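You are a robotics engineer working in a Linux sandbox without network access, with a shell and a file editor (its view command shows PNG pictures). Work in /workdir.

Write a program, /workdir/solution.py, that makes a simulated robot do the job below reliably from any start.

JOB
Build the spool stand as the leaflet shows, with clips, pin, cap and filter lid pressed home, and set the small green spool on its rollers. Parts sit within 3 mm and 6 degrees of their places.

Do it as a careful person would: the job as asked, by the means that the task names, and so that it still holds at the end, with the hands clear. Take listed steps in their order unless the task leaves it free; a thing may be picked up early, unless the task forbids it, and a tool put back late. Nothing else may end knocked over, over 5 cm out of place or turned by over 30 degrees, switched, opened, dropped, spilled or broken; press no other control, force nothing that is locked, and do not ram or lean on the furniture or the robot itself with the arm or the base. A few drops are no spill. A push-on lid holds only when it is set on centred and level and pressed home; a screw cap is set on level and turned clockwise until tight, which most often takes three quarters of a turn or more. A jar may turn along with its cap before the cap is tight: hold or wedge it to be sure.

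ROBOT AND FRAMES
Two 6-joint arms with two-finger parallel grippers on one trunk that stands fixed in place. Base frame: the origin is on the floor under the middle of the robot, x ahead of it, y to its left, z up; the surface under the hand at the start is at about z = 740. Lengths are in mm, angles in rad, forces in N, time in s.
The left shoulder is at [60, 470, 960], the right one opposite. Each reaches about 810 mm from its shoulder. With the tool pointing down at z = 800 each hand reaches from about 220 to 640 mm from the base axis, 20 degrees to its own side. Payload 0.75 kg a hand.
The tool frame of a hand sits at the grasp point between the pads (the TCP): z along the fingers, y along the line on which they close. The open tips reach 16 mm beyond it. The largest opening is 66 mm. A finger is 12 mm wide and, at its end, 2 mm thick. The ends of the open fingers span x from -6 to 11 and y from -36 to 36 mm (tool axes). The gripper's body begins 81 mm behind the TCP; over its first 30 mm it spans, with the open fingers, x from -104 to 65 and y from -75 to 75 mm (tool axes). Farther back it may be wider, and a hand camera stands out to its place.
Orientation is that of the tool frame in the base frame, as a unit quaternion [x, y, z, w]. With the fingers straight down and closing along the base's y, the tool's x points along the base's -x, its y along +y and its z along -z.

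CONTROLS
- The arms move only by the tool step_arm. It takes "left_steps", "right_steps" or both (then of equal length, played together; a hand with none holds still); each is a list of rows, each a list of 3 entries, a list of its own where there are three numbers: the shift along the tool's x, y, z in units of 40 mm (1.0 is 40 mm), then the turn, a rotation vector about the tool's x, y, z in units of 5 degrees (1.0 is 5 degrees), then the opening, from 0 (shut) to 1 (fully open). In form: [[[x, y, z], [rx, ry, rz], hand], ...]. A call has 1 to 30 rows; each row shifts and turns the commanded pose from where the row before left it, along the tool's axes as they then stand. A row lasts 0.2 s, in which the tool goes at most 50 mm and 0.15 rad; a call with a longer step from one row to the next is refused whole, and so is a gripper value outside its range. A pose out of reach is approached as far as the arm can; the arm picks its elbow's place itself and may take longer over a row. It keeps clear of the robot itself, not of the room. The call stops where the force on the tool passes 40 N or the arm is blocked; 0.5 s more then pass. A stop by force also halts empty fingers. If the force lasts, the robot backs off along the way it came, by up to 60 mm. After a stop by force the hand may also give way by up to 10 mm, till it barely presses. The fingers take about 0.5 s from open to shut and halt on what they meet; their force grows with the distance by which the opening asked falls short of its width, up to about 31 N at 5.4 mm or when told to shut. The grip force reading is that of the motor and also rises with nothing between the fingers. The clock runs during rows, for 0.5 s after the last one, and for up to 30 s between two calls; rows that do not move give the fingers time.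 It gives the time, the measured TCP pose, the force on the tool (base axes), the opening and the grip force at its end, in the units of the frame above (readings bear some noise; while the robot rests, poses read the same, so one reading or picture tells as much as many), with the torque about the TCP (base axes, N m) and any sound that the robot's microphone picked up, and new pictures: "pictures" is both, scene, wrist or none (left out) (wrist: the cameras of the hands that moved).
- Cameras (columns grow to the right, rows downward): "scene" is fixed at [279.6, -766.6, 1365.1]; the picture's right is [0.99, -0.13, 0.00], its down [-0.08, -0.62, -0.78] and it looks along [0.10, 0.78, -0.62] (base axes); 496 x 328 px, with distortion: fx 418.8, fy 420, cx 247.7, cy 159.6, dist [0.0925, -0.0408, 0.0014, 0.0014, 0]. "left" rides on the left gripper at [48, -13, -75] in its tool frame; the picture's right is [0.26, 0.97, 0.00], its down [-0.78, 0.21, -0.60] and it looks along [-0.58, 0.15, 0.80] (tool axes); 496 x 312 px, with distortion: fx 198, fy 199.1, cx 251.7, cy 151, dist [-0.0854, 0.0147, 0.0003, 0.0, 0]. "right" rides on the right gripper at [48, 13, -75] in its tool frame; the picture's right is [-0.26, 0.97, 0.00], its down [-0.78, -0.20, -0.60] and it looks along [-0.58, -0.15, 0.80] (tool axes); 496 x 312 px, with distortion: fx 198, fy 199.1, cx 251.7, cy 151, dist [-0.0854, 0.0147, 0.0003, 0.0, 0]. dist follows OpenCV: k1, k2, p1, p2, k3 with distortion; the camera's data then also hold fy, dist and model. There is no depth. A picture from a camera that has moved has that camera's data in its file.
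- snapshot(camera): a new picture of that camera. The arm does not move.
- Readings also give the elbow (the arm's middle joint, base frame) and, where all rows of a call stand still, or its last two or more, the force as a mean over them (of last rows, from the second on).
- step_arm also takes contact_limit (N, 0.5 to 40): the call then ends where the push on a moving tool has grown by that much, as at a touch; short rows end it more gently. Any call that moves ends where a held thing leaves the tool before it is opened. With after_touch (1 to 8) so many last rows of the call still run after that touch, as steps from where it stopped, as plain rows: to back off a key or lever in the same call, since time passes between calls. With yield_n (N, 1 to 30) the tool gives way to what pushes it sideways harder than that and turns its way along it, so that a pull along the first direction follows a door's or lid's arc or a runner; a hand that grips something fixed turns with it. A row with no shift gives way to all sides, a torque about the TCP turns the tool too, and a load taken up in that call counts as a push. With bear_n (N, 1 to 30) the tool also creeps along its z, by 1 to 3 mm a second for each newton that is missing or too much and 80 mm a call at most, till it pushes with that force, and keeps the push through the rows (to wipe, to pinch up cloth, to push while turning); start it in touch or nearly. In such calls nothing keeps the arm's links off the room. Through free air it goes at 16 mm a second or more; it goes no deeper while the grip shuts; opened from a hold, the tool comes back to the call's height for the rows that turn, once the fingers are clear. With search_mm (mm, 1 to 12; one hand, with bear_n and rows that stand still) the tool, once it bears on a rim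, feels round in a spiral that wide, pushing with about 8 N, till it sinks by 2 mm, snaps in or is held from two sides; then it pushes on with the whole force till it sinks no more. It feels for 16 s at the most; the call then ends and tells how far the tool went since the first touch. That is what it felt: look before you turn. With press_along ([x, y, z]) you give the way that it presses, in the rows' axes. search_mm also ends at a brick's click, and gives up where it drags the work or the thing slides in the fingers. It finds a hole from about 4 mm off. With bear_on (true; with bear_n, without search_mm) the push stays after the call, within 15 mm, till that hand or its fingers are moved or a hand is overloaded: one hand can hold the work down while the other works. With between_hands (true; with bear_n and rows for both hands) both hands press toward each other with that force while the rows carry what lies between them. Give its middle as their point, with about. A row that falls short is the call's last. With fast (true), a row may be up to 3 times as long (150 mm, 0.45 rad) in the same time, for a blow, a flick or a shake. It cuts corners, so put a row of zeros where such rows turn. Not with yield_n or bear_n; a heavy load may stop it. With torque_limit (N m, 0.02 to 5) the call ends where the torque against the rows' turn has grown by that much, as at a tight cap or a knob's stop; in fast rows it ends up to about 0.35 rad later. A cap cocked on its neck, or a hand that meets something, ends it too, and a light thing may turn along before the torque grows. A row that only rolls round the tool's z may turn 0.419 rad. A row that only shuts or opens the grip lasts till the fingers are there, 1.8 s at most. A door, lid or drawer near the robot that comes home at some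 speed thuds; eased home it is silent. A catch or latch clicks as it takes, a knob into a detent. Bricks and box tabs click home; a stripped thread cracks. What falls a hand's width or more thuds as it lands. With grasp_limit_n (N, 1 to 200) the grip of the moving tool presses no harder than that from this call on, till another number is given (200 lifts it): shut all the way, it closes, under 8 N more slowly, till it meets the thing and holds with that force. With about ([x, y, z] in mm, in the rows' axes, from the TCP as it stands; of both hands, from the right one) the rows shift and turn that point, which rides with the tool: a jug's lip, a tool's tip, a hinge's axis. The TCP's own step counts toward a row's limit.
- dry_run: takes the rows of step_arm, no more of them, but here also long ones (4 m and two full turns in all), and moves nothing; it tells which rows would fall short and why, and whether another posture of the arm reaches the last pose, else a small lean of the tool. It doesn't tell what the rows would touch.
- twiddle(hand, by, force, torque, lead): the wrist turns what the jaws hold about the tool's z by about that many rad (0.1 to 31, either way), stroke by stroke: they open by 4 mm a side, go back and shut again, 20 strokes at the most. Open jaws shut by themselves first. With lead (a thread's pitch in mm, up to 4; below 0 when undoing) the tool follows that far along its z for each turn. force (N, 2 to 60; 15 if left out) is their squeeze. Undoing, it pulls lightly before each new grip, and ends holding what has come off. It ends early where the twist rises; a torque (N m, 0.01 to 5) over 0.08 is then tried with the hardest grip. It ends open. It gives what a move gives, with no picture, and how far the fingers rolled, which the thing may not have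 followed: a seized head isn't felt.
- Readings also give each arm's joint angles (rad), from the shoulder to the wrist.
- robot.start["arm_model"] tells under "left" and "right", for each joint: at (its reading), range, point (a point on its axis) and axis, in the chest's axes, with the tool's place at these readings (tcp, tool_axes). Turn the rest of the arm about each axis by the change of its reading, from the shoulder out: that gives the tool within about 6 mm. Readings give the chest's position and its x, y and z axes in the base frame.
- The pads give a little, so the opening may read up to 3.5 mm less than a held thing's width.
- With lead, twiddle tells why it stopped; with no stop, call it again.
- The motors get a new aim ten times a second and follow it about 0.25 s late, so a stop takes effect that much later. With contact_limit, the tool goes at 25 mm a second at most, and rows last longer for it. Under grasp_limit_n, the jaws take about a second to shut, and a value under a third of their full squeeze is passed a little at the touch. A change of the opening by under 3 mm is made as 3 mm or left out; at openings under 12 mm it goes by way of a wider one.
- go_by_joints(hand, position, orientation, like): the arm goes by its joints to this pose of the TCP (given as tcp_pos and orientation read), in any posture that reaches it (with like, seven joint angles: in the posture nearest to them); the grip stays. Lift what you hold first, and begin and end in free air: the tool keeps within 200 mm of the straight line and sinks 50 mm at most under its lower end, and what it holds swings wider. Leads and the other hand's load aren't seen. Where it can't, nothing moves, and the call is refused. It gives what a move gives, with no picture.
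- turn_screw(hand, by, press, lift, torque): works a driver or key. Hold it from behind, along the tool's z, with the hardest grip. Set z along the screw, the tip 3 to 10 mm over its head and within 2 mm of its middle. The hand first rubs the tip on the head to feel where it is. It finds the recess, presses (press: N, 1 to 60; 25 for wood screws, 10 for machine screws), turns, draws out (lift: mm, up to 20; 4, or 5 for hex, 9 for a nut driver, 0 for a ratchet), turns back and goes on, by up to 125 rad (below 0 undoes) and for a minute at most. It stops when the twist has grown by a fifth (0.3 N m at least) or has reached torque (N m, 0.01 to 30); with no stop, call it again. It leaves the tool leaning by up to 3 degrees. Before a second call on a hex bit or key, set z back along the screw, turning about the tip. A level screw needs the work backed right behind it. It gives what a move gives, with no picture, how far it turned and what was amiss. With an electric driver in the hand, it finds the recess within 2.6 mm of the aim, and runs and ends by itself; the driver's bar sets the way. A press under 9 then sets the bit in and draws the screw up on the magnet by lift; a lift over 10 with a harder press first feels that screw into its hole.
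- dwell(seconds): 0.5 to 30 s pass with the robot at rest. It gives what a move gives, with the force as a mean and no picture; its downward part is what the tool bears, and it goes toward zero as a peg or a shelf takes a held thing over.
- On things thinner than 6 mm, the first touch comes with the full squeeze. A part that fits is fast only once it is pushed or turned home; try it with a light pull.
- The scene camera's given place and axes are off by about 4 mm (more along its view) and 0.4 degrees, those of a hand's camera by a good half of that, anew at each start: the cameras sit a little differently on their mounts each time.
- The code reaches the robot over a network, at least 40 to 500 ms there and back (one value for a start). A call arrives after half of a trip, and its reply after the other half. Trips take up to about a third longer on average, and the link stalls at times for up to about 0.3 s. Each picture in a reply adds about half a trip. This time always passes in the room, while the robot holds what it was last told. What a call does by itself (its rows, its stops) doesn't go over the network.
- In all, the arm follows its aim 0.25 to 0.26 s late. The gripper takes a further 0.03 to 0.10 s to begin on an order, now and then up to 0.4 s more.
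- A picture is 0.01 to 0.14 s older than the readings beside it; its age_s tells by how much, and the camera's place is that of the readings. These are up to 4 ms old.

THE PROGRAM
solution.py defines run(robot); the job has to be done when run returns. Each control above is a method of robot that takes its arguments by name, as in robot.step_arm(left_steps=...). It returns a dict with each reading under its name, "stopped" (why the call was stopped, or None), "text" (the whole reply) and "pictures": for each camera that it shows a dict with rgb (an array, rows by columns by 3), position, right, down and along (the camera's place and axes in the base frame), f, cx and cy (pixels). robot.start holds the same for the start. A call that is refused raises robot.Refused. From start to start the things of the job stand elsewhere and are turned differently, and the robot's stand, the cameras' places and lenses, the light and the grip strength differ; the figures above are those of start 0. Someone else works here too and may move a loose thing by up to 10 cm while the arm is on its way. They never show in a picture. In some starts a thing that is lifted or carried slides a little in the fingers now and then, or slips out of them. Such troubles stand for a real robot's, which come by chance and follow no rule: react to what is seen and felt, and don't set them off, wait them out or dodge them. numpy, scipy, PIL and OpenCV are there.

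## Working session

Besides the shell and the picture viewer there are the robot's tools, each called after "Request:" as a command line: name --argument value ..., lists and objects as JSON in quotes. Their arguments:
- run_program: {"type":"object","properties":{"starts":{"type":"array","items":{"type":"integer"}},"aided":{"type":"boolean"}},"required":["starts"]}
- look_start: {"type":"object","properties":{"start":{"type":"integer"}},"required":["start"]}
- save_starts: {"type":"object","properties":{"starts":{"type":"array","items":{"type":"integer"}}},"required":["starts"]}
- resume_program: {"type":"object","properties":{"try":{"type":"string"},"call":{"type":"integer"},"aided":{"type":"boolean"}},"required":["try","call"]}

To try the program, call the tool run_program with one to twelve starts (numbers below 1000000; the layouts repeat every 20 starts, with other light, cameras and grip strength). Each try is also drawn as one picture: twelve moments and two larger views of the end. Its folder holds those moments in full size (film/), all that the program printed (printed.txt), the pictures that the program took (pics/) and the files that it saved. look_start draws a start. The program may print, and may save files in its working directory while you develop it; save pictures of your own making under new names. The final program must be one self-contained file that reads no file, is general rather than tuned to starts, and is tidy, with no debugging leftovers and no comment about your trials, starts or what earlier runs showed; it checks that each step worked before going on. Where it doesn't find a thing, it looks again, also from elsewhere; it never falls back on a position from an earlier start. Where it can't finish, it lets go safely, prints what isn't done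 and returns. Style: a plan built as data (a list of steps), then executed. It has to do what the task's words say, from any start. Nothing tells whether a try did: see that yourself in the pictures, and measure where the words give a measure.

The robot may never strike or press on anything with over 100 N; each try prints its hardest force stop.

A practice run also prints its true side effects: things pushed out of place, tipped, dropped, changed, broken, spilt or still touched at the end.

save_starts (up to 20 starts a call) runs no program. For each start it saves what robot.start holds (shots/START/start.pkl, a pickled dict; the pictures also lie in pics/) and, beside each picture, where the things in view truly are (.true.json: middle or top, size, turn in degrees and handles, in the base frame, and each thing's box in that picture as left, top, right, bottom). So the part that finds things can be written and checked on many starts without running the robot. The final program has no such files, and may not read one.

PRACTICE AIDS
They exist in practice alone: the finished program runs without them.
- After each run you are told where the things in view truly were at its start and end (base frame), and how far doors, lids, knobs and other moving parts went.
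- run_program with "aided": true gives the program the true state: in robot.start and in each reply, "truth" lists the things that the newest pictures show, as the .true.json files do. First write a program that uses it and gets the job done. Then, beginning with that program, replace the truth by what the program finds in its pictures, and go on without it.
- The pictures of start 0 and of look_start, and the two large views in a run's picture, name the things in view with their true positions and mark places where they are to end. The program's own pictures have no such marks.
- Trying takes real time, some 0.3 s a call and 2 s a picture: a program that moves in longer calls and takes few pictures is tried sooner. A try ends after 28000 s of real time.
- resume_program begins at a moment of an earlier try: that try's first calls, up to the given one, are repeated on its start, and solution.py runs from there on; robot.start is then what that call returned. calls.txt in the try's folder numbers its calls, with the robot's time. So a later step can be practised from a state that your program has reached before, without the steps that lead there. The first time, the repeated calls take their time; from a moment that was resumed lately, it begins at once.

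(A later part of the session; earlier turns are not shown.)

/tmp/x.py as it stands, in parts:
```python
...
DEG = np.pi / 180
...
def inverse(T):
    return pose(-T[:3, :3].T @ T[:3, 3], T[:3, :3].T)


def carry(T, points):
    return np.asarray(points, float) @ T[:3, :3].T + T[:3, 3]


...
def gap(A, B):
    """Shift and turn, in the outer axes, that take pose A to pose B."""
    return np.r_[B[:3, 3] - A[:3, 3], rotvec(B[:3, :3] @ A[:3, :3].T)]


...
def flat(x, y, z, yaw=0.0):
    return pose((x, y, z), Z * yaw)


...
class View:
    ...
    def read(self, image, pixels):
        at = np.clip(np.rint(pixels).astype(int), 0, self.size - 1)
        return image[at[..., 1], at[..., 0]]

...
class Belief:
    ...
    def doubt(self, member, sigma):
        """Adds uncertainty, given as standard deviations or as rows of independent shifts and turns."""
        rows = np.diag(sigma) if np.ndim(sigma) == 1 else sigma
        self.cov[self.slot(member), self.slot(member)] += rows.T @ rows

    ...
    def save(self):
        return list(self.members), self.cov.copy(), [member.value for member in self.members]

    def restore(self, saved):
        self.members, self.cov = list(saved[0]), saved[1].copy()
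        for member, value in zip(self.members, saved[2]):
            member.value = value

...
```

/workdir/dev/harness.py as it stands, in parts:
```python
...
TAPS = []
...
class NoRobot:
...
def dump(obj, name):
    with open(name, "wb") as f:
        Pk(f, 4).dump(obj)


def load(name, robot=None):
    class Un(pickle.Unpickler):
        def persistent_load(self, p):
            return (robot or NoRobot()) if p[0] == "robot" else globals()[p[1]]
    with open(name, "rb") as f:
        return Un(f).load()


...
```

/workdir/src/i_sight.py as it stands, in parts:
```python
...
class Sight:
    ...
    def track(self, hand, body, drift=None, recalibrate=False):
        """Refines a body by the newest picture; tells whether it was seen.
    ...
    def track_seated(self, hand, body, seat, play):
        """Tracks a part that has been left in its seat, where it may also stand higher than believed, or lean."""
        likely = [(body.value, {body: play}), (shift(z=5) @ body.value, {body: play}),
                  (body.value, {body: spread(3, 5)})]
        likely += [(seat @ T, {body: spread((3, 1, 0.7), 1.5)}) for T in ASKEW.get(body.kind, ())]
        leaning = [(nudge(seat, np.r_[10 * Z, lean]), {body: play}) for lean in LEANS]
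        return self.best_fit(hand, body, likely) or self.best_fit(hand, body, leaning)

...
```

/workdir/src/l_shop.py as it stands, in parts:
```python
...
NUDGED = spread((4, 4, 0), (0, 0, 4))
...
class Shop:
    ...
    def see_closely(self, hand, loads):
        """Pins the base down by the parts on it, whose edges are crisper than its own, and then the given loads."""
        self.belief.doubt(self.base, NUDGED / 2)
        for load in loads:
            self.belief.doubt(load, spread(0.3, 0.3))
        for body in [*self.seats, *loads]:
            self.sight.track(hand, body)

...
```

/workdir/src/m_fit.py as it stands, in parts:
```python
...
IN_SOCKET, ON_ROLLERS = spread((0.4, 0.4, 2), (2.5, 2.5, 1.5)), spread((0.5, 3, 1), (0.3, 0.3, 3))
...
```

Request:
run_program --starts '[601,605,609,612,613,614,615,617]' --aided true

```text
start 601: the program ran to its end; ended at 619 s after 327 calls; force stops 0; side effects: none; picture: runs/083_start601/film.png
truly, at the start (base frame, mm): spool stand base middle [476.0, 100.0, 750.0], turned -74.0 degrees; side cheek middle [331.0, 474.0, 770.0], turned -85.0 degrees; spool roller middle [359.0, 387.0, 758.0], turned -85.0 degrees; side cheek middle [391.0, 479.0, 770.0], turned -85.0 degrees; spool roller middle [364.0, 333.0, 758.0], turned -85.0 degrees; filter pot middle [389.0, -148.0, 761.0], turned -75.0 degrees; filter wad middle [407.0, -215.0, 759.0], turned -75.0 degrees; guide pulley middle [480.0, -195.0, 751.0], turned -75.0 degrees; small green spool middle [480.0, 434.0, 814.0], turned -85.0 degrees; axle clip middle [315.0, -163.0, 756.0], turned -75.0 degrees; axle clip middle [330.0, -216.0, 756.0], turned -75.0 degrees; axle clip middle [344.0, -269.0, 756.0], turned -75.0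 degrees; axle clip middle [359.0, -322.0, 756.0], turned -75.0 degrees; filter lid middle [427.0, -287.0, 752.0], turned -75.0 degrees; pulley pin middle [461.0, -128.0, 764.0], turned -75.0 degrees; pin cap middle [500.0, -267.0, 751.0], turned -75.0 degrees
truly, at the end (base frame, mm): spool stand base middle [382.0, 21.0, 750.0], turned -24.0 degrees; side cheek middle [325.0, 8.0, 772.0], turned -24.0 degrees; spool roller middle [304.0, 55.0, 780.0], turned -24.0 degrees; side cheek middle [352.0, 71.0, 772.0], turned 156.0 degrees; spool roller middle [374.0, 24.0, 780.0], turned 156.0 degrees; filter pot middle [429.0, -1.0, 763.0], turned -66.0 degrees; filter wad middle [408.0, -216.0, 759.0], turned -74.0 degrees; guide pulley middle [474.0, -20.0, 767.0], turned 80.0 degrees; small green spool middle [340.0, 42.0, 851.0], turned -24.0 degrees; axle clip middle [360.0, -7.0, 798.0], turned 156.0 degrees; axle clip middle [290.0, 23.0, 798.0], turned 156.0 degrees; axle clip middle [318.0, 86.0, 798.0], turned -23.0 degrees; axle clip middle [387.0, 55.0, 798.0], turned -23.0 degrees; filter lid middle [429.0, -1.0, 782.0], turned -59.0 degrees; pin cap middle [474.0, -20.0, 783.0], turned -38.0 degrees; spool stand parts tray middle [421.0, 427.0, 746.0], turned -85.0 degrees

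start 605: the program ran to its end; ended at 902 s after 455 calls; force stops 0; side effects: none; picture: runs/083_start605/film.png
truly, at the start (base frame, mm): spool stand base middle [409.0, 137.0, 750.0], turned -95.0 degrees; side cheek middle [311.0, 520.0, 770.0], turned -86.0 degrees; spool roller middle [337.0, 432.0, 758.0], turned -86.0 degrees; side cheek middle [371.0, 524.0, 770.0], turned -86.0 degrees; spool roller middle [341.0, 378.0, 758.0], turned -86.0 degrees; filter pot middle [420.0, -88.0, 761.0], turned -87.0 degrees; filter wad middle [424.0, -158.0, 759.0], turned -87.0 degrees; guide pulley middle [498.0, -154.0, 751.0], turned -87.0 degrees; small green spool middle [460.0, 476.0, 814.0], turned -86.0 degrees; axle clip middle [345.0, -87.0, 756.0], turned -87.0 degrees; axle clip middle [348.0, -142.0, 756.0], turned -87.0 degrees; axle clip middle [350.0, -197.0, 756.0], turned -87.0 degrees; axle clip middle [353.0, -252.0, 756.0], turned -87.0 degrees; filter lid middle [427.0, -233.0, 752.0], turned -87.0 degrees; pulley pin middle [495.0, -84.0, 764.0], turned -87.0 degrees; pin cap middle [502.0, -229.0, 751.0], turned -87.0 degrees
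truly, at the end (base frame, mm): spool stand base middle [368.0, 14.0, 750.0], turned -2.0 degrees; side cheek middle [320.0, -18.0, 772.0], turned 178.0 degrees; spool roller middle [283.0, 18.0, 780.0], turned -2.0 degrees; filter pot middle [420.0, 13.0, 763.0], turned -67.0 degrees; filter wad middle [422.0, -159.0, 759.0], turned -87.0 degrees; guide pulley middle [469.0, 11.0, 767.0], turned -95.0 degrees; small green spool middle [321.0, 17.0, 851.0], turned -2.0 degrees; axle clip middle [358.0, -20.0, 798.0], turned 178.0 degrees; axle clip middle [282.0, -17.0, 798.0], turned 177.0 degrees; filter lid middle [420.0, 13.0, 782.0], turned -63.0 degrees; pin cap middle [469.0, 10.0, 783.0], turned -79.0 degrees; spool stand parts tray middle [400.0, 471.0, 746.0], turned -86.0 degrees; spool stand fittings tray middle [428.0, -169.0, 748.0], turned -87.0 degrees

start 609: the program ran to its end; ended at 879 s after 366 calls; force stops 0; side effects: none; picture: runs/083_start609/film.png
truly, at the start (base frame, mm): spool stand base middle [422.0, 25.0, 750.0], turned 23.0 degrees; side cheek middle [312.0, 371.0, 770.0], turned -88.0 degrees; spool roller middle [334.0, 282.0, 758.0], turned -88.0 degrees; side cheek middle [372.0, 372.0, 770.0], turned -88.0 degrees; spool roller middle [336.0, 227.0, 758.0], turned -88.0 degrees; filter pot middle [395.0, -167.0, 761.0], turned -92.0 degrees; filter wad middle [393.0, -237.0, 759.0], turned -92.0 degrees; guide pulley middle [468.0, -239.0, 751.0], turned -92.0 degrees; small green spool middle [458.0, 321.0, 814.0], turned -88.0 degrees; axle clip middle [320.0, -159.0, 756.0], turned -92.0 degrees; axle clip middle [318.0, -214.0, 756.0], turned -92.0 degrees; axle clip middle [317.0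, -269.0, 756.0], turned -92.0 degrees; axle clip middle [315.0, -324.0, 756.0], turned -92.0 degrees; filter lid middle [390.0, -312.0, 752.0], turned -92.0 degrees; pulley pin middle [470.0, -169.0, 764.0], turned -92.0 degrees; pin cap middle [465.0, -314.0, 751.0], turned -92.0 degrees
truly, at the end (base frame, mm): spool stand base middle [391.0, -24.0, 750.0], turned -19.0 degrees; side cheek middle [335.0, -41.0, 772.0], turned -19.0 degrees; spool roller middle [309.0, 3.0, 780.0], turned -19.0 degrees; side cheek middle [357.0, 24.0, 772.0], turned 161.0 degrees; spool roller middle [382.0, -22.0, 780.0], turned 161.0 degrees; filter pot middle [440.0, -41.0, 763.0], turned -97.0 degrees; filter wad middle [387.0, -231.0, 759.0], turned -91.0 degrees; guide pulley middle [485.0, -56.0, 767.0], turned 56.0 degrees; small green spool middle [346.0, -10.0, 851.0], turned -19.0 degrees; axle clip middle [393.0, 11.0, 798.0], turned -19.0 degrees; axle clip middle [321.0, 36.0, 798.0], turned 161.0 degrees; axle clip middle [371.0, -53.0, 798.0], turned 161.0 degrees; axle clip middle [299.0, -29.0, 798.0], turned 160.0 degrees; filter lid middle [440.0, -41.0, 782.0], turned -65.0 degrees; pin cap middle [486.0, -56.0, 783.0], turned -74.0 degrees; spool stand parts tray middle [398.0, 318.0, 746.0], turned -88.0 degrees

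start 612: the program ran to its end; ended at 798 s after 349 calls; force stops 0; side effects: none; picture: runs/083_start612/film.png
truly, at the start (base frame, mm): spool stand base middle [341.0, -16.0, 750.0], turned -98.0 degrees; side cheek middle [348.0, 395.0, 770.0], turned -103.0 degrees; spool roller middle [347.0, 304.0, 758.0], turned -103.0 degrees; side cheek middle [406.0, 382.0, 770.0], turned -103.0 degrees; spool roller middle [335.0, 251.0, 758.0], turned -103.0 degrees; filter pot middle [424.0, -245.0, 761.0], turned -105.0 degrees; filter wad middle [406.0, -312.0, 759.0], turned -105.0 degrees; guide pulley middle [478.0, -332.0, 751.0], turned -105.0 degrees; small green spool middle [477.0, 311.0, 814.0], turned -103.0 degrees; axle clip middle [353.0, -220.0, 756.0], turned -105.0 degrees; axle clip middle [339.0, -273.0, 756.0], turned -105.0 degrees; axle clip middle [324.0, -327.0, 756.0], turned -105.0 degrees; axle clip middle [310.0, -380.0, 756.0], turned -105.0 degrees; filter lid middle [387.0, -385.0, 752.0], turned -105.0 degrees; pulley pin middle [497.0, -264.0, 764.0], turned -105.0 degrees; pin cap middle [459.0, -404.0, 751.0], turned -105.0 degrees
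truly, at the end (base frame, mm): spool stand base middle [379.0, -21.0, 750.0], turned -39.0 degrees; side cheek middle [320.0, -18.0, 772.0], turned -39.0 degrees; spool roller middle [371.0, -16.0, 780.0], turned 141.0 degrees; filter pot middle [419.0, -54.0, 763.0], turned -88.0 degrees; filter wad middle [406.0, -313.0, 759.0], turned -105.0 degrees; guide pulley middle [457.0, -84.0, 767.0], turned -121.0 degrees; small green spool middle [343.0, 9.0, 851.0], turned -39.0 degrees; axle clip middle [291.0, 5.0, 798.0], turned -39.0 degrees; axle clip middle [350.0, -42.0, 798.0], turned -39.0 degrees; filter lid middle [419.0, -54.0, 782.0], turned -65.0 degrees; pin cap middle [457.0, -84.0, 783.0], turned -92.0 degrees; spool stand fittings tray middle [409.0, -324.0, 748.0], turned -105.0 degrees; spool stand parts tray middle [419.0, 324.0, 746.0], turned -103.0 degrees

start 613: the program ran to its end; ended at 979 s after 386 calls; force stops 0; side effects: none; picture: runs/083_start613/film.png
truly, at the start (base frame, mm): spool stand base middle [405.0, -4.0, 750.0], turned -166.0 degrees; side cheek middle [320.0, 395.0, 770.0], turned -94.0 degrees; spool roller middle [333.0, 305.0, 758.0], turned -94.0 degrees; side cheek middle [380.0, 391.0, 770.0], turned -94.0 degrees; spool roller middle [329.0, 250.0, 758.0], turned -94.0 degrees; filter pot middle [420.0, -166.0, 761.0], turned -94.0 degrees; filter wad middle [415.0, -236.0, 759.0], turned -94.0 degrees; guide pulley middle [490.0, -242.0, 751.0], turned -94.0 degrees; small green spool middle [460.0, 331.0, 814.0], turned -94.0 degrees; axle clip middle [346.0, -156.0, 756.0], turned -94.0 degrees; axle clip middle [342.0, -211.0, 756.0], turned -94.0 degrees; axle clip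 middle [338.0, -266.0, 756.0], turned -94.0 degrees; axle clip middle [334.0, -320.0, 756.0], turned -94.0 degrees; filter lid middle [409.0, -311.0, 752.0], turned -94.0 degrees; pulley pin middle [495.0, -172.0, 764.0], turned -94.0 degrees; pin cap middle [484.0, -317.0, 751.0], turned -94.0 degrees
truly, at the end (base frame, mm): spool stand base middle [380.0, -21.0, 750.0], turned -27.0 degrees; side cheek middle [323.0, -31.0, 772.0], turned -27.0 degrees; spool roller middle [303.0, 17.0, 780.0], turned -27.0 degrees; spool roller middle [372.0, -18.0, 780.0], turned 153.0 degrees; filter pot middle [426.0, -45.0, 763.0], turned -73.0 degrees; filter wad middle [414.0, -238.0, 759.0], turned -94.0 degrees; guide pulley middle [470.0, -67.0, 767.0], turned -95.0 degrees; small green spool middle [339.0, 2.0, 851.0], turned -27.0 degrees; axle clip middle [357.0, -48.0, 798.0], turned 153.0 degrees; axle clip middle [289.0, -14.0, 798.0], turned 152.0 degrees; filter lid middle [426.0, -45.0, 782.0], turned -66.0 degrees; pin cap middle [470.0, -67.0, 783.0], turned -60.0 degrees; spool stand parts tray middle [401.0, 335.0, 746.0], turned -95.0 degrees; spool stand fittings tray middle [418.0, -248.0, 748.0], turned -94.0 degrees

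start 614: the program ran to its end; ended at 872 s after 400 calls; force stops 0; side effects: none; picture: runs/083_start614/film.png
truly, at the start (base frame, mm): spool stand base middle [344.0, 90.0, 750.0], turned 96.0 degrees; side cheek middle [329.0, 452.0, 770.0], turned -89.0 degrees; spool roller middle [351.0, 364.0, 758.0], turned -89.0 degrees; side cheek middle [389.0, 454.0, 770.0], turned -89.0 degrees; spool roller middle [352.0, 309.0, 758.0], turned -89.0 degrees; filter pot middle [400.0, -157.0, 761.0], turned -87.0 degrees; filter wad middle [404.0, -227.0, 759.0], turned -87.0 degrees; guide pulley middle [479.0, -222.0, 751.0], turned -87.0 degrees; small green spool middle [475.0, 402.0, 814.0], turned -89.0 degrees; axle clip middle [325.0, -156.0, 756.0], turned -87.0 degrees; axle clip middle [328.0, -211.0, 756.0], turned -87.0 degrees; axle clip middle [332.0, -266.0, 756.0], turned -87.0 degrees; axle clip middle [335.0, -321.0, 756.0], turned -87.0 degrees; filter lid middle [409.0, -302.0, 752.0], turned -87.0 degrees; pulley pin middle [475.0, -152.0, 764.0], turned -87.0 degrees; pin cap middle [484.0, -297.0, 751.0], turned -87.0 degrees
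truly, at the end (base frame, mm): spool stand base middle [378.0, -36.0, 750.0], turned -6.0 degrees; side cheek middle [327.0, -65.0, 772.0], turned 174.0 degrees; spool roller middle [292.0, -26.0, 780.0], turned -6.0 degrees; side cheek middle [334.0, 3.0, 772.0], turned 174.0 degrees; spool roller middle [369.0, -33.0, 780.0], turned 174.0 degrees; filter pot middle [429.0, -41.0, 763.0], turned -67.0 degrees; filter wad middle [403.0, -227.0, 759.0], turned -86.0 degrees; guide pulley middle [478.0, -46.0, 767.0], turned 48.0 degrees; small green spool middle [330.0, -32.0, 851.0], turned -6.0 degrees; axle clip middle [372.0, -1.0, 798.0], turned 174.0 degrees; axle clip middle [296.0, 7.0, 798.0], turned 174.0 degrees; axle clip middle [365.0, -68.0, 798.0], turned 174.0 degrees; filter lid middle [429.0, -41.0, 782.0], turned -64.0 degrees; pin cap middle [478.0, -46.0, 783.0], turned -60.0 degrees; spool stand parts tray middle [416.0, 400.0, 746.0], turned -89.0 degrees; spool stand fittings tray middle [408.0, -236.0, 748.0], turned -86.0 degrees

start 615: the program ran to its end; ended at 719 s after 368 calls; force stops 0; side effects: none; picture: runs/083_start615/film.png
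truly, at the start (base frame, mm): spool stand base middle [466.0, 52.0, 750.0], turned -74.0 degrees; side cheek middle [360.0, 396.0, 770.0], turned -95.0 degrees; spool roller middle [373.0, 305.0, 758.0], turned -95.0 degrees; side cheek middle [420.0, 391.0, 770.0], turned -95.0 degrees; spool roller middle [368.0, 251.0, 758.0], turned -95.0 degrees; filter pot middle [479.0, -203.0, 761.0], turned -106.0 degrees; filter wad middle [459.0, -270.0, 759.0], turned -106.0 degrees; guide pulley middle [531.0, -291.0, 751.0], turned -106.0 degrees; small green spool middle [500.0, 330.0, 814.0], turned -95.0 degrees; axle clip middle [408.0, -177.0, 756.0], turned -106.0 degrees; axle clip middle [393.0, -230.0, 756.0], turned -106.0 degrees; axle clip middle [378.0, -283.0, 756.0], turned -106.0 degrees; axle clip middle [362.0, -336.0, 756.0], turned -106.0 degrees; filter lid middle [439.0, -342.0, 752.0], turned -106.0 degrees; pin cap middle [511.0, -363.0, 751.0], turned -106.0 degrees; spool stand fittings tray middle [461.0, -281.0, 748.0], turned -106.0 degrees
truly, at the end (base frame, mm): spool stand base middle [408.0, -28.0, 750.0], turned -42.0 degrees; side cheek middle [350.0, -22.0, 772.0], turned -42.0 degrees; side cheek middle [396.0, 29.0, 772.0], turned -42.0 degrees; spool roller middle [401.0, -22.0, 780.0], turned 138.0 degrees; filter pot middle [447.0, -63.0, 763.0], turned -96.0 degrees; filter wad middle [459.0, -271.0, 759.0], turned -106.0 degrees; guide pulley middle [483.0, -95.0, 767.0], turned -167.0 degrees; small green spool middle [373.0, 4.0, 851.0], turned -42.0 degrees; axle clip middle [322.0, 4.0, 798.0], turned -42.0 degrees; axle clip middle [378.0, -47.0, 798.0], turned -42.0 degrees; axle clip middle [424.0, 4.0, 798.0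], turned -41.0 degrees; axle clip middle [367.0, 55.0, 798.0], turned -41.0 degrees; filter lid middle [447.0, -63.0, 782.0], turned -86.0 degrees; pin cap middle [483.0, -95.0, 783.0], turned -103.0 degrees; spool stand parts tray middle [440.0, 334.0, 746.0], turned -95.0 degrees; spool stand fittings tray middle [461.0, -282.0, 748.0], turned -106.0 degrees

start 617: the program ran to its end; ended at 783 s after 373 calls; force stops 0; side effects: none; picture: runs/083_start617/film.png
truly, at the start (base frame, mm): spool stand base middle [396.0, 18.0, 750.0], turned -140.0 degrees; side cheek middle [321.0, 359.0, 770.0], turned -80.0 degrees; spool roller middle [356.0, 274.0, 758.0], turned -80.0 degrees; side cheek middle [381.0, 369.0, 770.0], turned -80.0 degrees; spool roller middle [366.0, 220.0, 758.0], turned -80.0 degrees; filter pot middle [425.0, -254.0, 761.0], turned -102.0 degrees; filter wad middle [409.0, -322.0, 759.0], turned -102.0 degrees; guide pulley middle [483.0, -338.0, 751.0], turned -102.0 degrees; small green spool middle [473.0, 331.0, 814.0], turned -80.0 degrees; axle clip middle [352.0, -233.0, 756.0], turned -102.0 degrees; axle clip middle [341.0, -286.0, 756.0], turned -102.0 degrees; axle clip middle [329.0, -340.0, 756.0], turned -102.0 degrees; axle clip middle [317.0, -394.0, 756.0], turned -102.0 degrees; filter lid middle [393.0, -395.0, 752.0], turned -102.0 degrees; pulley pin middle [498.0, -270.0, 764.0], turned -102.0 degrees; pin cap middle [466.0, -412.0, 751.0], turned -102.0 degrees
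truly, at the end (base frame, mm): spool stand base middle [314.0, -45.0, 750.0], turned -101.0 degrees; side cheek middle [357.0, -6.0, 772.0], turned -101.0 degrees; spool roller middle [332.0, 38.0, 780.0], turned 79.0 degrees; side cheek middle [290.0, 8.0, 772.0], turned 79.0 degrees; spool roller middle [317.0, -37.0, 780.0], turned -101.0 degrees; filter pot middle [305.0, -96.0, 763.0], turned -78.0 degrees; filter wad middle [409.0, -323.0, 759.0], turned -102.0 degrees; guide pulley middle [294.0, -144.0, 767.0], turned -65.0 degrees; small green spool middle [325.0, 1.0, 851.0], turned -101.0 degrees; axle clip middle [364.0, 31.0, 798.0], turned -101.0 degrees; axle clip middle [298.0, 45.0, 798.0], turned -102.0 degrees; axle clip middle [349.0, -43.0, 798.0], turned -101.0 degrees; axle clip middle [283.0, -30.0, 798.0], turned -102.0 degrees; filter lid middle [305.0, -96.0, 782.0], turned -60.0 degrees; pin cap middle [295.0, -144.0, 783.0], turned -49.0 degrees; spool stand fittings tray middle [411.0, -334.0, 748.0], turned -102.0 degrees
```

```bash
cd /workdir && for d in runs/083_*; do echo "-- $d"; sed -n '/== spool/,$p' $d/printed.txt | grep -v '^\.\?$' | grep -v "VIEW\|hover\|around\|shut" | cut -c1-130 | head -48; done | head -150; grep -h VIEW runs/083_*/printed.txt | cut -c1-200 | awk 'length>75'; grep attempt runs/083_*/printed.txt | grep -v again
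```

```text
-- runs/083_start601
261 == spool on the rollers left price 3 lean 0/0
269 seat 1.00 [-0.3 3.1 49.7 | 0.8 0.4 -0.3]
269 load 0.91 [-0.5 -0.6 0.7 | 0.2 -0.0 0.1]
270 seat 1.00 [0.6 0.5 27.7 | 0.1 0.1 0.5]
271 aim [0.3 -0.4 27.1 | -0.1 0.0 0.4]
272 try 18.5 [-0.1 -1.2 17.7 | -0.3 -0.0 0.2] [ 0.6 -1.9  1.5] 
274 try 2.5 [0.1 -0.2 0.5 | -0.2 -0.2 -0.1] [ 1.1 -0.7  3. ] 
277 RELEASED 0.0
282 left True 0.89 [-1.1 1.4 0.1 | -0.3 0.1 0.0] 
spool on the rollers, attempt 1: again
283 == spool on the rollers left price 2 lean 0/0
291 seat 1.00 [-0.7 5.3 44.2 | 1.2 0.6 0.2]
291 load 0.86 [1.2 -0.5 0.3 | -0.1 0.3 0.2]
292 seat 1.00 [0.6 1.0 30.0 | -0.1 -0.0 0.0]
293 aim [-0.4 -0.0 27.3 | -0.1 -0.0 -0.3]
294 try 18.5 [0.3 0.8 17.9 | -0.3 -0.1 -0.3] [ 1.3 -1.3  0.7] 
296 try 2.5 [-1.3 1.2 2.2 | 0.0 -0.2 -0.0] [-1.2  1.   7. ] 
299 RELEASED 1.6
304 left True 0.99 [-2.1 -1.8 0.7 | 0.8 1.3 3.9] 
spool on the rollers, attempt 2: again
305 == spool on the rollers left price 2 lean 1/0
311 seat 1.00 [-1.3 0.8 44.7 | 1.1 0.8 0.2]
311 load 0.93 [0.3 -0.5 0.2 | -0.0 -0.3 0.0]
312 seat 1.00 [-0.8 1.1 28.9 | 0.1 0.0 0.2]
314 aim [0.8 -0.2 27.5 | -0.0 -0.2 -0.1]
315 try 18.5 [-0.3 -0.2 16.7 | -0.2 -0.0 0.1] [ 0.6 -0.4  0.5] 
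317 try 2.5 [-1.0 0.6 0.1 | 0.1 0.2 0.1] [-6.6  7.7  1.2] 
320 RELEASED 0.0
325 left True 0.85 [-0.9 1.6 0.4 | -0.5 0.0 0.2] 
The spool stand is built and the spool is on its rollers.
-- runs/083_start605
386 == spool on the rollers left price 4 lean 0/0
393 base unseen 0.00
394 watch True -41 1.00 
395 seat 0.00 [2.0 4.6 46.8 | 1.9 -0.0 -0.6]
395 load 0.92 [0.6 -0.2 -0.2 | -0.2 -0.2 0.0]
396 seat 0.00 [-1.2 -0.4 22.1 | 0.2 0.4 0.2]
397 aim [-0.2 -0.3 24.2 | 0.3 0.2 0.2]
398 try 18.5 [-0.2 -1.2 17.1 | -0.1 -0.0 -0.1] [ 10.  -17.5  -3.2] 
401 try 2.5 [-0.8 -0.6 -0.4 | -0.1 0.1 0.0] [ 1.3 -1.6  1.7] 
404 RELEASED 0.0
409 left True 0.94 [-1.2 -0.8 0.1 | -0.2 0.1 0.2] 
spool on the rollers, attempt 1: again
410 == spool on the rollers left price 3 lean 0/0
416 base unseen 0.00
417 watch True -42 1.00 
418 seat 0.00 [1.7 1.0 50.8 | 0.9 0.0 -0.3]
418 load 0.91 [-0.3 -0.3 1.2 | 0.1 -0.1 0.1]
419 seat 0.00 [-2.3 -2.8 28.6 | 0.0 0.1 -0.3]
420 aim [-0.4 -0.1 27.0 | -0.0 0.1 0.2]
421 try 18.5 [0.8 -1.7 12.8 | 0.2 -0.1 -0.1] [-0.6  0.7 -0.5] 
423 try 2.5 [-0.1 -2.0 -0.6 | -0.1 0.0 -0.1] [ 2.  -4.5  6.7] 
426 RELEASED -1.6
431 left True 0.98 [-1.0 -1.5 -0.1 | -0.2 0.1 0.2] 
spool on the rollers, attempt 2: again
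432 == spool on the rollers left price 3 lean 0/0
438 base unseen 0.00
439 watch True -42 1.00 
440 seat 0.00 [0.7 2.8 50.7 | 1.3 0.2 -0.4]
440 load 0.93 [0.2 -0.5 0.0 | 0.3 0.1 0.3]
441 seat 0.00 [-0.9 -1.1 30.1 | -0.1 0.2 0.2]
442 aim [0.3 0.6 25.8 | 0.1 -0.0 0.2]
443 try 18.5 [0.2 -0.0 15.6 | -0.0 0.0 0.1] [-0.1 -2.   0.8] 
445 try 2.5 [-0.6 -0.4 -0.6 | -0.1 0.3 0.0] [-0.9 -1.2  2.9] 
448 RELEASED -0.0
453 left True 1.00 [-1.1 -0.2 0.1 | -0.1 0.1 0.3] 
The spool stand is built and the spool is on its rollers.
-- runs/083_start609
291 == spool on the rollers left price 5 lean 5/5
298 base unseen 0.00
299 watch True -28 0.93 
300 seat 0.00 [-1.7 2.0 46.9 | 1.0 0.4 -0.5]
300 load 0.80 [-1.5 0.1 -0.1 | -0.4 -0.2 0.0]
301 seat 0.00 [1.8 0.2 26.4 | 0.3 0.1 0.4]
304 aim [0.4 -0.4 26.8 | -0.1 -0.0 0.2]
305 try 18.5 [-0.1 1.4 14.2 | 0.1 -0.1 0.1] [ 2.5 -4.5  0. ] 
307 try 2.5 [-0.1 0.7 1.9 | 0.1 -0.1 -0.1] [ 0.9 -0.6  7.6] 
310 RELEASED -0.0
315 left True 0.99 [-1.0 0.7 0.1 | -0.2 0.1 0.2] 
spool on the rollers, attempt 1: again
316 == spool on the rollers right price 4 lean 0/0
325 base unseen 0.00
326 watch True -55 1.00 
327 seat 0.00 [-0.8 -1.6 46.8 | -1.1 0.6 0.4]
327 load 1.00 [-0.4 0.7 -0.7 | -0.3 -0.0 -0.2]
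328 seat 0.00 [0.2 0.1 28.8 | -0.3 0.1 -0.1]
330 aim [0.5 0.2 26.7 | 0.1 -0.3 -0.2]
331 try 18.5 [0.1 -0.1 17.1 | 0.0 -0.2 -0.2] [1.6 2.1 1.6] 
333 try 2.5 [-0.4 -0.2 -0.4 | 0.2 -0.1 0.1] [-0.6 -1.3  1.6] 
336 RELEASED -0.2
341 left True 0.95 [-0.7 -0.4 0.3 | 0.1 0.0 -0.1] 
spool on the rollers, attempt 2: again
342 == spool on the rollers right price 4 lean 0/0
349 base unseen 0.00
350 watch True -55 1.00 
351 seat 0.00 [-0.4 -3.0 45.2 | -1.6 0.8 0.4]
351 load 0.98 [-1.1 0.1 0.5 | 0.5 -0.1 0.2]
352 seat 0.00 [0.9 -0.3 26.3 | -0.1 0.1 -0.2]
353 aim [0.6 -0.6 26.3 | -0.0 0.1 -0.1]
354 try 18.5 [0.4 -0.1 16.2 | 0.1 -0.1 -0.1] [1.9 2.3 0.1] 
356 try 2.5 [0.0 0.5 -0.3 | 0.1 -0.0 0.0] [-0.2 -0.9  3. ] 
359 RELEASED -0.0
364 left True 0.93 [-0.5 -0.0 0.4 | 0.0 0.0 -0.2] 
The spool stand is built and the spool is on its rollers.
-- runs/083_start612
268 == spool on the rollers left price 3 lean 0/0
275 seat 1.00 [-2.5 2.0 52.1 | 0.8 -0.4 1.7]
275 load 0.67 [1.2 -0.9 0.4 | 0.5 0.1 0.1]
276 seat 0.88 [2.2 0.8 26.7 | 0.1 0.3 -0.2]
279 aim [0.2 0.7 24.1 | -0.0 0.0 0.0]
280 try 18.5 [-0.0 0.3 16.1 | 0.2 0.2 0.1] [ 1.1 -1.2  1.3] 
285 try 2.5 [0.5 0.5 -0.1 | 0.1 -0.1 -0.1] [ 2.8 -5.2  6. ] 
288 RELEASED -0.0
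293 left True 0.98 [0.1 -2.3 0.7 | 1.1 -0.5 -3.3] 
spool on the rollers, attempt 1: again
294 == spool on the rollers left price 1 lean 1/0
302 seat 1.00 [-1.4 3.1 43.7 | 1.1 0.3 -0.3]
302 load 0.89 [0.5 -1.0 0.7 | 0.6 0.2 0.1]
303 seat 1.00 [1.3 0.1 30.1 | -0.3 0.1 0.3]
307 aim [0.2 -0.7 30.6 | -0.2 -0.1 -0.0]
308 try 18.5 [1.0 1.0 18.3 | -0.0 -0.2 0.5] [ 2.4 -2.1 -0.4] 
311 try 2.5 [1.2 0.7 2.4 | -0.2 -0.4 0.1] [-0.4  0.4  3.1] 
314 RELEASED 1.0
319 left True 0.78 [-1.8 -2.3 0.9 | 0.6 1.7 4.1] 
spool on the rollers, attempt 2: again
320 == spool on the rollers left price 2 lean 2/0
329 base unseen 0.00
330 watch True -7 0.99 
331 seat 0.00 [-2.8 2.1 41.6 | 1.2 0.2 0.2]
331 load 0.91 [0.1 0.3 -2.6 | -1.1 -3.2 -0.0]
332 seat 0.00 [-0.8 2.6 29.0 | 0.1 0.1 -0.2]
335 aim [-0.1 -0.6 26.9 | 0.0 0.2 -0.0]
336 try 18.5 [0.1 -0.8 15.9 | -0.2 0.2 -0.3] [ 10.6 -18.1  -2.7] 
338 try 10.5 [-0.2 1.0 3.9 | 0.0 0.0 0.2] [ 4.9 -6.7 -1.3] 
339 try 2.5 [1.2 -0.1 0.6 | -0.1 -0.4 0.2] [ 4.5 -8.1  7. ] 
342 RELEASED 0.0
347 left True 0.93 [-1.4 0.7 0.2 | -0.2 0.1 0.3] 
The spool stand is built and the spool is on its rollers.
-- runs/083_start613
308 == spool on the rollers left price 3 lean 0/0
316 base unseen 0.00
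317 watch True -19 0.82 
318 seat 0.00 [-3.0 1.3 47.5 | 0.8 0.4 -0.4]
318 load 0.97 [-0.1 -0.9 5.2 | 0.7 1.0 0.1]
319 seat 1.00 [1.2 0.7 22.1 | 0.6 0.4 0.2]
320 aim [-0.8 -0.2 26.1 | 0.0 0.2 0.2]
321 try 18.5 [1.0 0.9 16.2 | -0.2 0.1 0.1] [ 1.  -2.2  0.7] 
326 try 2.5 [0.9 -1.0 1.0 | -0.0 -0.1 0.0] [0.6 0.2 3.6] 
329 RELEASED -0.0
runs/083_start609/printed.txt:clip over an axle, attempt 1: the part is not as it was
runs/083_start609/printed.txt:pulley on the pin, attempt 1: the part is not as it was
```

```bash
cd /workdir && python3 - <<'EOF'
import cv2, glob, numpy as np
rows=[]
for r in ('601','612','617'):
    fs=sorted(glob.glob(f'runs/083_start{r}/v*_view?.jpg'))[:5]
    ims=[]
    for f in fs:
        im=cv2.imread(f)[200:, 330:670].copy(); cv2.putText(im,r+' '+f.split('/')[-1],(4,16),0,.55,(0,255,255),2); ims.append(im)
    rows.append(np.hstack(ims))
cv2.imwrite('tmp/mont.png',np.vstack(rows))
EOF
```

```text
(no output)
```

View /workdir/tmp/mont.png

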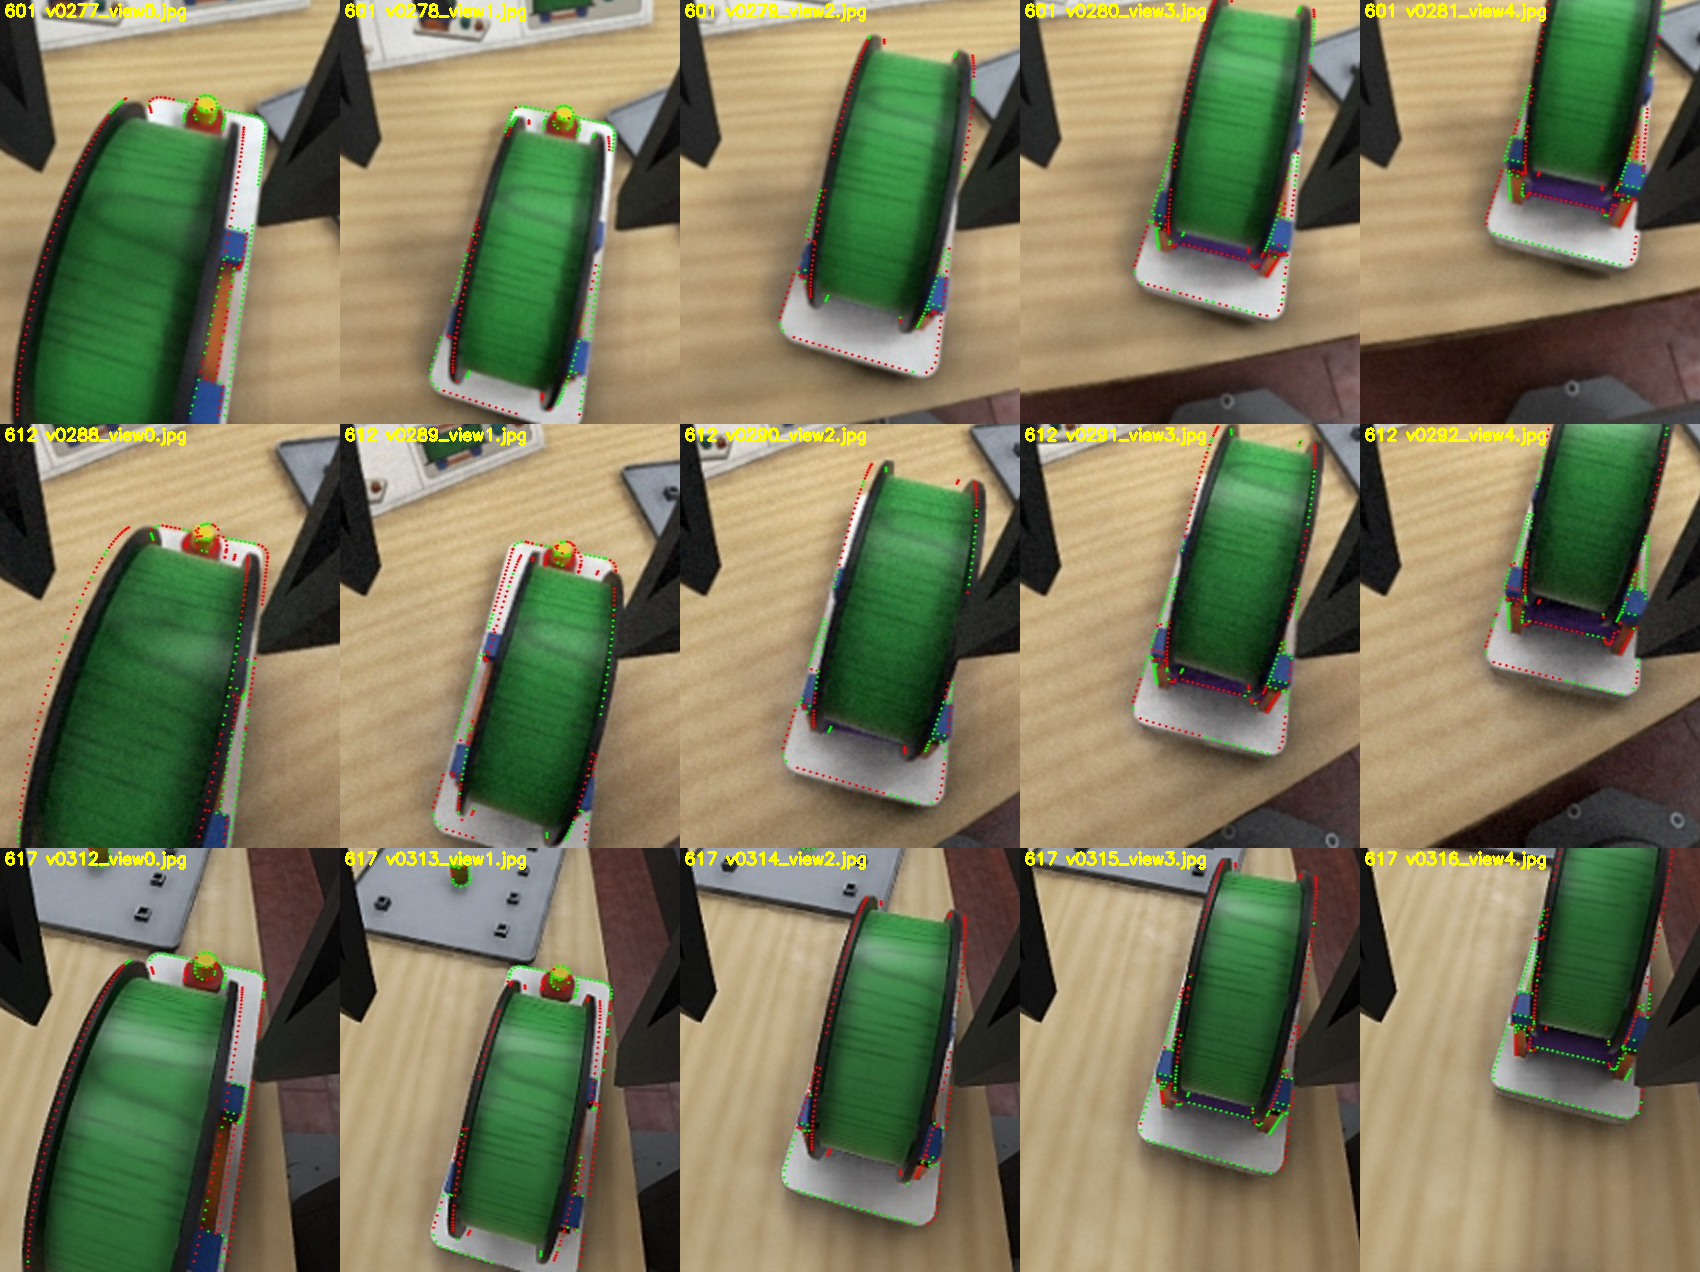

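```bash
cd /workdir && cat > tmp/spv.py <<'EOF'
import sys,glob,pickle,os,re
os.environ['OMP_NUM_THREADS']=os.environ['OPENBLAS_NUM_THREADS']='1'
exec(''.join(open(f).read() for f in sorted(glob.glob('/workdir/src/[a-y]*.py'))+['/workdir/dev/harness.py','/workdir/src/z_main.py']))
cv2.setNumThreads(1)
PL={'side cheek':[(-47.5,34),(-47.5,-34)],'axle clip':[(-47.5+x,y) for x in(38,-38) for y in(34,-34)],'spool stand base':[(0,0)],'filter pot':[(51.5,0)],'filter lid':[(51.5,0)],'pin cap':[(100.5,0)],'pulley pin':[(100.5,0)],'guide pulley':[(100.5,0)]}
def truth(T):
    b=[t for t in T if t['name']=='spool stand base'];s=[t for t in T if t['name']=='small green spool']
    if not b or not s: return np.nan,np.nan
    B=flat(*b[0]['centre'][:2],0,b[0]['yaw']*DEG);P,Q=[],[]
    for t in T:
        if t['name'] in PL:
            p=carry(inverse(B),t['centre'])[:2];q=min(PL[t['name']],key=lambda q:np.linalg.norm(p-q))
            if np.linalg.norm(p-q)<3: P.append(p);Q.append(q)
    P,Q=np.array(P),np.array(Q,float)
    A=np.r_[np.c_[np.ones(len(P)),Q[:,0]+47.5],[[0,0.4/(0.3*DEG)]]];c=np.linalg.lstsq(A,np.r_[P[:,1]-Q[:,1],0],rcond=None)[0]
    return carry(inverse(B),s[0]['centre'])[1]-c[0],(s[0]['yaw']-b[0]['yaw']+90)%180-90
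def job(f):
    shop=load(f);TAPS[:]=[NoRobot()];hand=shop.hands[shop.working]
    body=[b for b in shop.sight.bodies if b.kind=='spool'][0];seat=body.value;saved=shop.belief.save();out=[]
    for mode in range(MODES):
        if mode==2: shop.belief.doubt(shop.base,NUDGED/2)
        seen=shop.sight.track(hand,shop.base,NUDGED)
        if mode==1: shop.see_closely(hand,[])
        if mode==2:
            for b in shop.seats: shop.sight.track(hand,b)
        ok=shop.sight.track_seated(hand,body,seat,ON_ROLLERS)
        if mode==2:
            shop.belief.doubt(body,ON_ROLLERS/2);shop.sight.track(hand,shop.base);shop.sight.track(hand,body)
        g=gap(seat,body.value);out.append((g[1] if ok else np.nan,g[5]/DEG,seen,shop.sight.worth));shop.belief.restore(saved)
    return f,truth(hand.reply.get('truth') or []),out
MODES=3
from multiprocessing import Pool
res=Pool(2).map(job,sorted(glob.glob('/workdir/runs/083*/v*_view?.pkl')))
G=[]
for f,t,o in res:
    k=int(f[-5])
    if k==0: G.append(dict(n=f[-25:-10],t=[],v={}))
    G[-1]['t'].append(t);G[-1]['v'][k]=o
pickle.dump(G,open('tmp/spv.pkl','wb'))
E=np.full((len(G),5,MODES),np.nan)
for i,g in enumerate(G):
    t=np.nanmedian(g['t'],0)
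    print(g['n'],'T %4.1f %3.0f'%tuple(t),' | '.join(' '.join('%4.1f%s'%(o[0],' ' if o[2] else '?') for o in g['v'][k]) if k in g['v'] else ' '*17 for k in range(5)))
    for k in g['v']: E[i,k]=[o[0]-t[0] for o in g['v'][k]]
np.set_printoptions(precision=2)
print('mean',np.nanmean(E,0),'sd',np.nanstd(E,0),'max',np.nanmax(np.abs(E),0),sep='\n')
EOF
time python3 tmp/spv.py
```

```text
_start601/v0277 T  2.4   0  1.4   1.4   0.8  |  2.1   1.4   2.4? |  1.8   1.8   1.9  |  1.8   2.0   2.0  |  1.7   1.7   2.2 
_start601/v0299 T -0.3   4 -1.8   0.1  -1.3  | -0.4   0.8   0.1  | -0.6  -0.2  -0.1  | -0.2  -0.0  -0.3  | -1.6  -1.7  -0.8 
_start601/v0320 T  2.9   0  1.0   2.3   0.7  |  2.5   1.5   2.6  |  2.4   2.3   2.1  |  2.2   2.3   2.2  |  2.2   2.1   2.3 
_start605/v0404 T -0.3   0 -0.8  -0.8  -0.8  |  0.0   0.0   0.1  | -0.1  -0.5  -0.0  | -0.3  -0.5  -0.3  | -0.1  -0.2   0.0 
_start605/v0426 T  0.2   0 -1.3  -1.3  -1.4  | -0.4  -0.3  -0.4  | -0.6  -0.6  -0.5  | -0.8  -0.8  -0.7  | -0.5  -0.2  -0.4 
_start605/v0448 T  1.2   0 -0.2   0.3  -0.2  |  0.8   0.5   0.8  |  0.4   0.3   0.6  |  0.2   0.6   0.3  |  0.5   0.6   0.6 
_start609/v0310 T  0.8   0  0.6   1.0   0.7  |  1.1   0.6   1.1  |  1.0   0.7   1.1  |  0.9   1.0   1.0  |  0.5   0.7   0.7 
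_start609/v0336 T -1.4   0 -0.5  -1.1  -0.8  | -0.9  -0.5  -1.0  | -1.0  -1.2  -1.0  | -0.8  -1.4  -0.8  | -0.9  -1.0  -0.8 
_start609/v0359 T -1.2   0  0.0  -0.7  -0.3  | -0.6  -0.3  -0.6  | -0.5  -0.6  -0.6  | -0.3  -1.1  -0.4  | -0.3  -0.7  -0.4 
_start612/v0288 T -0.9  -4 -2.1  -1.2  -1.7  | -1.1  -1.4  -0.7  | -0.7  -0.4  -0.4  | -1.4  -1.4  -1.2  | -1.4  -1.3  -0.8 
_start612/v0314 T -0.9   4 -1.9  -0.1  -1.4  | -0.7   0.6  -0.4  | -1.5? -0.8? -0.2? | -0.1?  0.0?  0.1? | -1.1  -1.1  -0.8 
_start612/v0342 T  1.3   0  0.8   0.8   0.8  |  1.2   0.8   1.3  |  1.3   1.5   0.5  |  1.4   1.8   1.2  |  1.6   1.9   1.7 
_start613/v0329 T -0.2  -4 -2.9  -1.8  -2.1  | -0.8  -0.7  -0.8  | -1.7  -1.2  -1.0  | -2.3  -2.2  -1.6  | -1.4  -1.3  -1.5 
_start613/v0354 T  0.4   0 -1.2  -0.4  -0.8  | -0.3  -0.1  -0.2  | -0.6  -0.3  -0.6  | -0.2  -0.1  -0.1  | -0.6  -0.4  -0.4 
_start613/v0379 T  2.6   0  0.9   1.3   1.1  |  1.5   1.0   1.8  |  1.6   2.2   1.8  |  1.3   1.8   1.3  |  1.8   2.1   1.9 
_start614/v0340 T  0.8   0  0.3   0.2   0.2  |  0.8   0.5   0.6  |  0.6   0.5   0.4  |  0.8   0.6   0.5  |  0.9   1.0   0.8 
_start614/v0366 T  0.8   0  1.5   1.6   1.6  |  0.8   0.5   0.8  |  0.7   0.6   0.7  |  1.1   0.9   1.0  |  0.8   1.1   0.7 
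_start614/v0393 T -1.2   0 -0.6  -0.4  -0.4  | -1.2  -0.8  -1.3  | -1.1  -1.1  -1.2  | -0.9  -1.0  -1.0  | -1.0  -0.5  -0.8 
_start615/v0312 T  2.3   0  1.8   2.3   1.7  |  2.5   1.3   2.6  |  2.4   2.8   2.5  |  2.2   2.0   2.3  |  2.5   2.3   2.5 
_start615/v0335 T  0.2   0  0.1   0.4   0.0  |  0.6   0.4   0.7  |  0.4   1.0   0.6  |  0.3   0.6   0.5  |  0.3   0.4   0.5 
_start615/v0361 T  0.2   0 -0.4  -0.0  -0.3  |  0.1   0.1   0.2  |  0.2   0.2   0.3  | -0.2  -0.1  -0.1  |  0.1   0.3   0.3 
_start617/v0312 T  1.1   0  0.2   0.2  -0.1  |  0.8   0.6   0.7  |  0.7   0.9   0.6  |  0.6   0.5   0.4  |  0.6   0.7   0.4 
_start617/v0338 T  2.1   0  1.6   1.5   1.4  |  1.9   1.2   1.9  |  1.9   2.2   2.0  |  2.1   1.4   2.0  |  2.0   1.7   2.0 
_start617/v0366 T  1.4   0  0.5   0.6   0.4  |  0.9   0.6   0.9  |  0.8   1.0   0.8  |  0.7   0.9   0.6  |  1.1   0.9   1.0 
mean
[[-0.74 -0.34 -0.7 ]
 [-0.14 -0.25 -0.06]
 [-0.28 -0.15 -0.18]
 [-0.28 -0.28 -0.23]
 [-0.29 -0.24 -0.15]]
sd
[[0.93 0.72 0.86]
 [0.42 0.78 0.42]
 [0.52 0.48 0.53]
 [0.68 0.58 0.6 ]
 [0.55 0.55 0.5 ]]
max
[[2.69 1.63 2.29]
 [1.11 1.59 0.87]
 [1.46 1.05 1.03]
 [2.08 1.96 1.37]
 [1.37 1.49 1.25]]
real	3m38.436s
user	6m57.728s
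sys	0m0.617s
```

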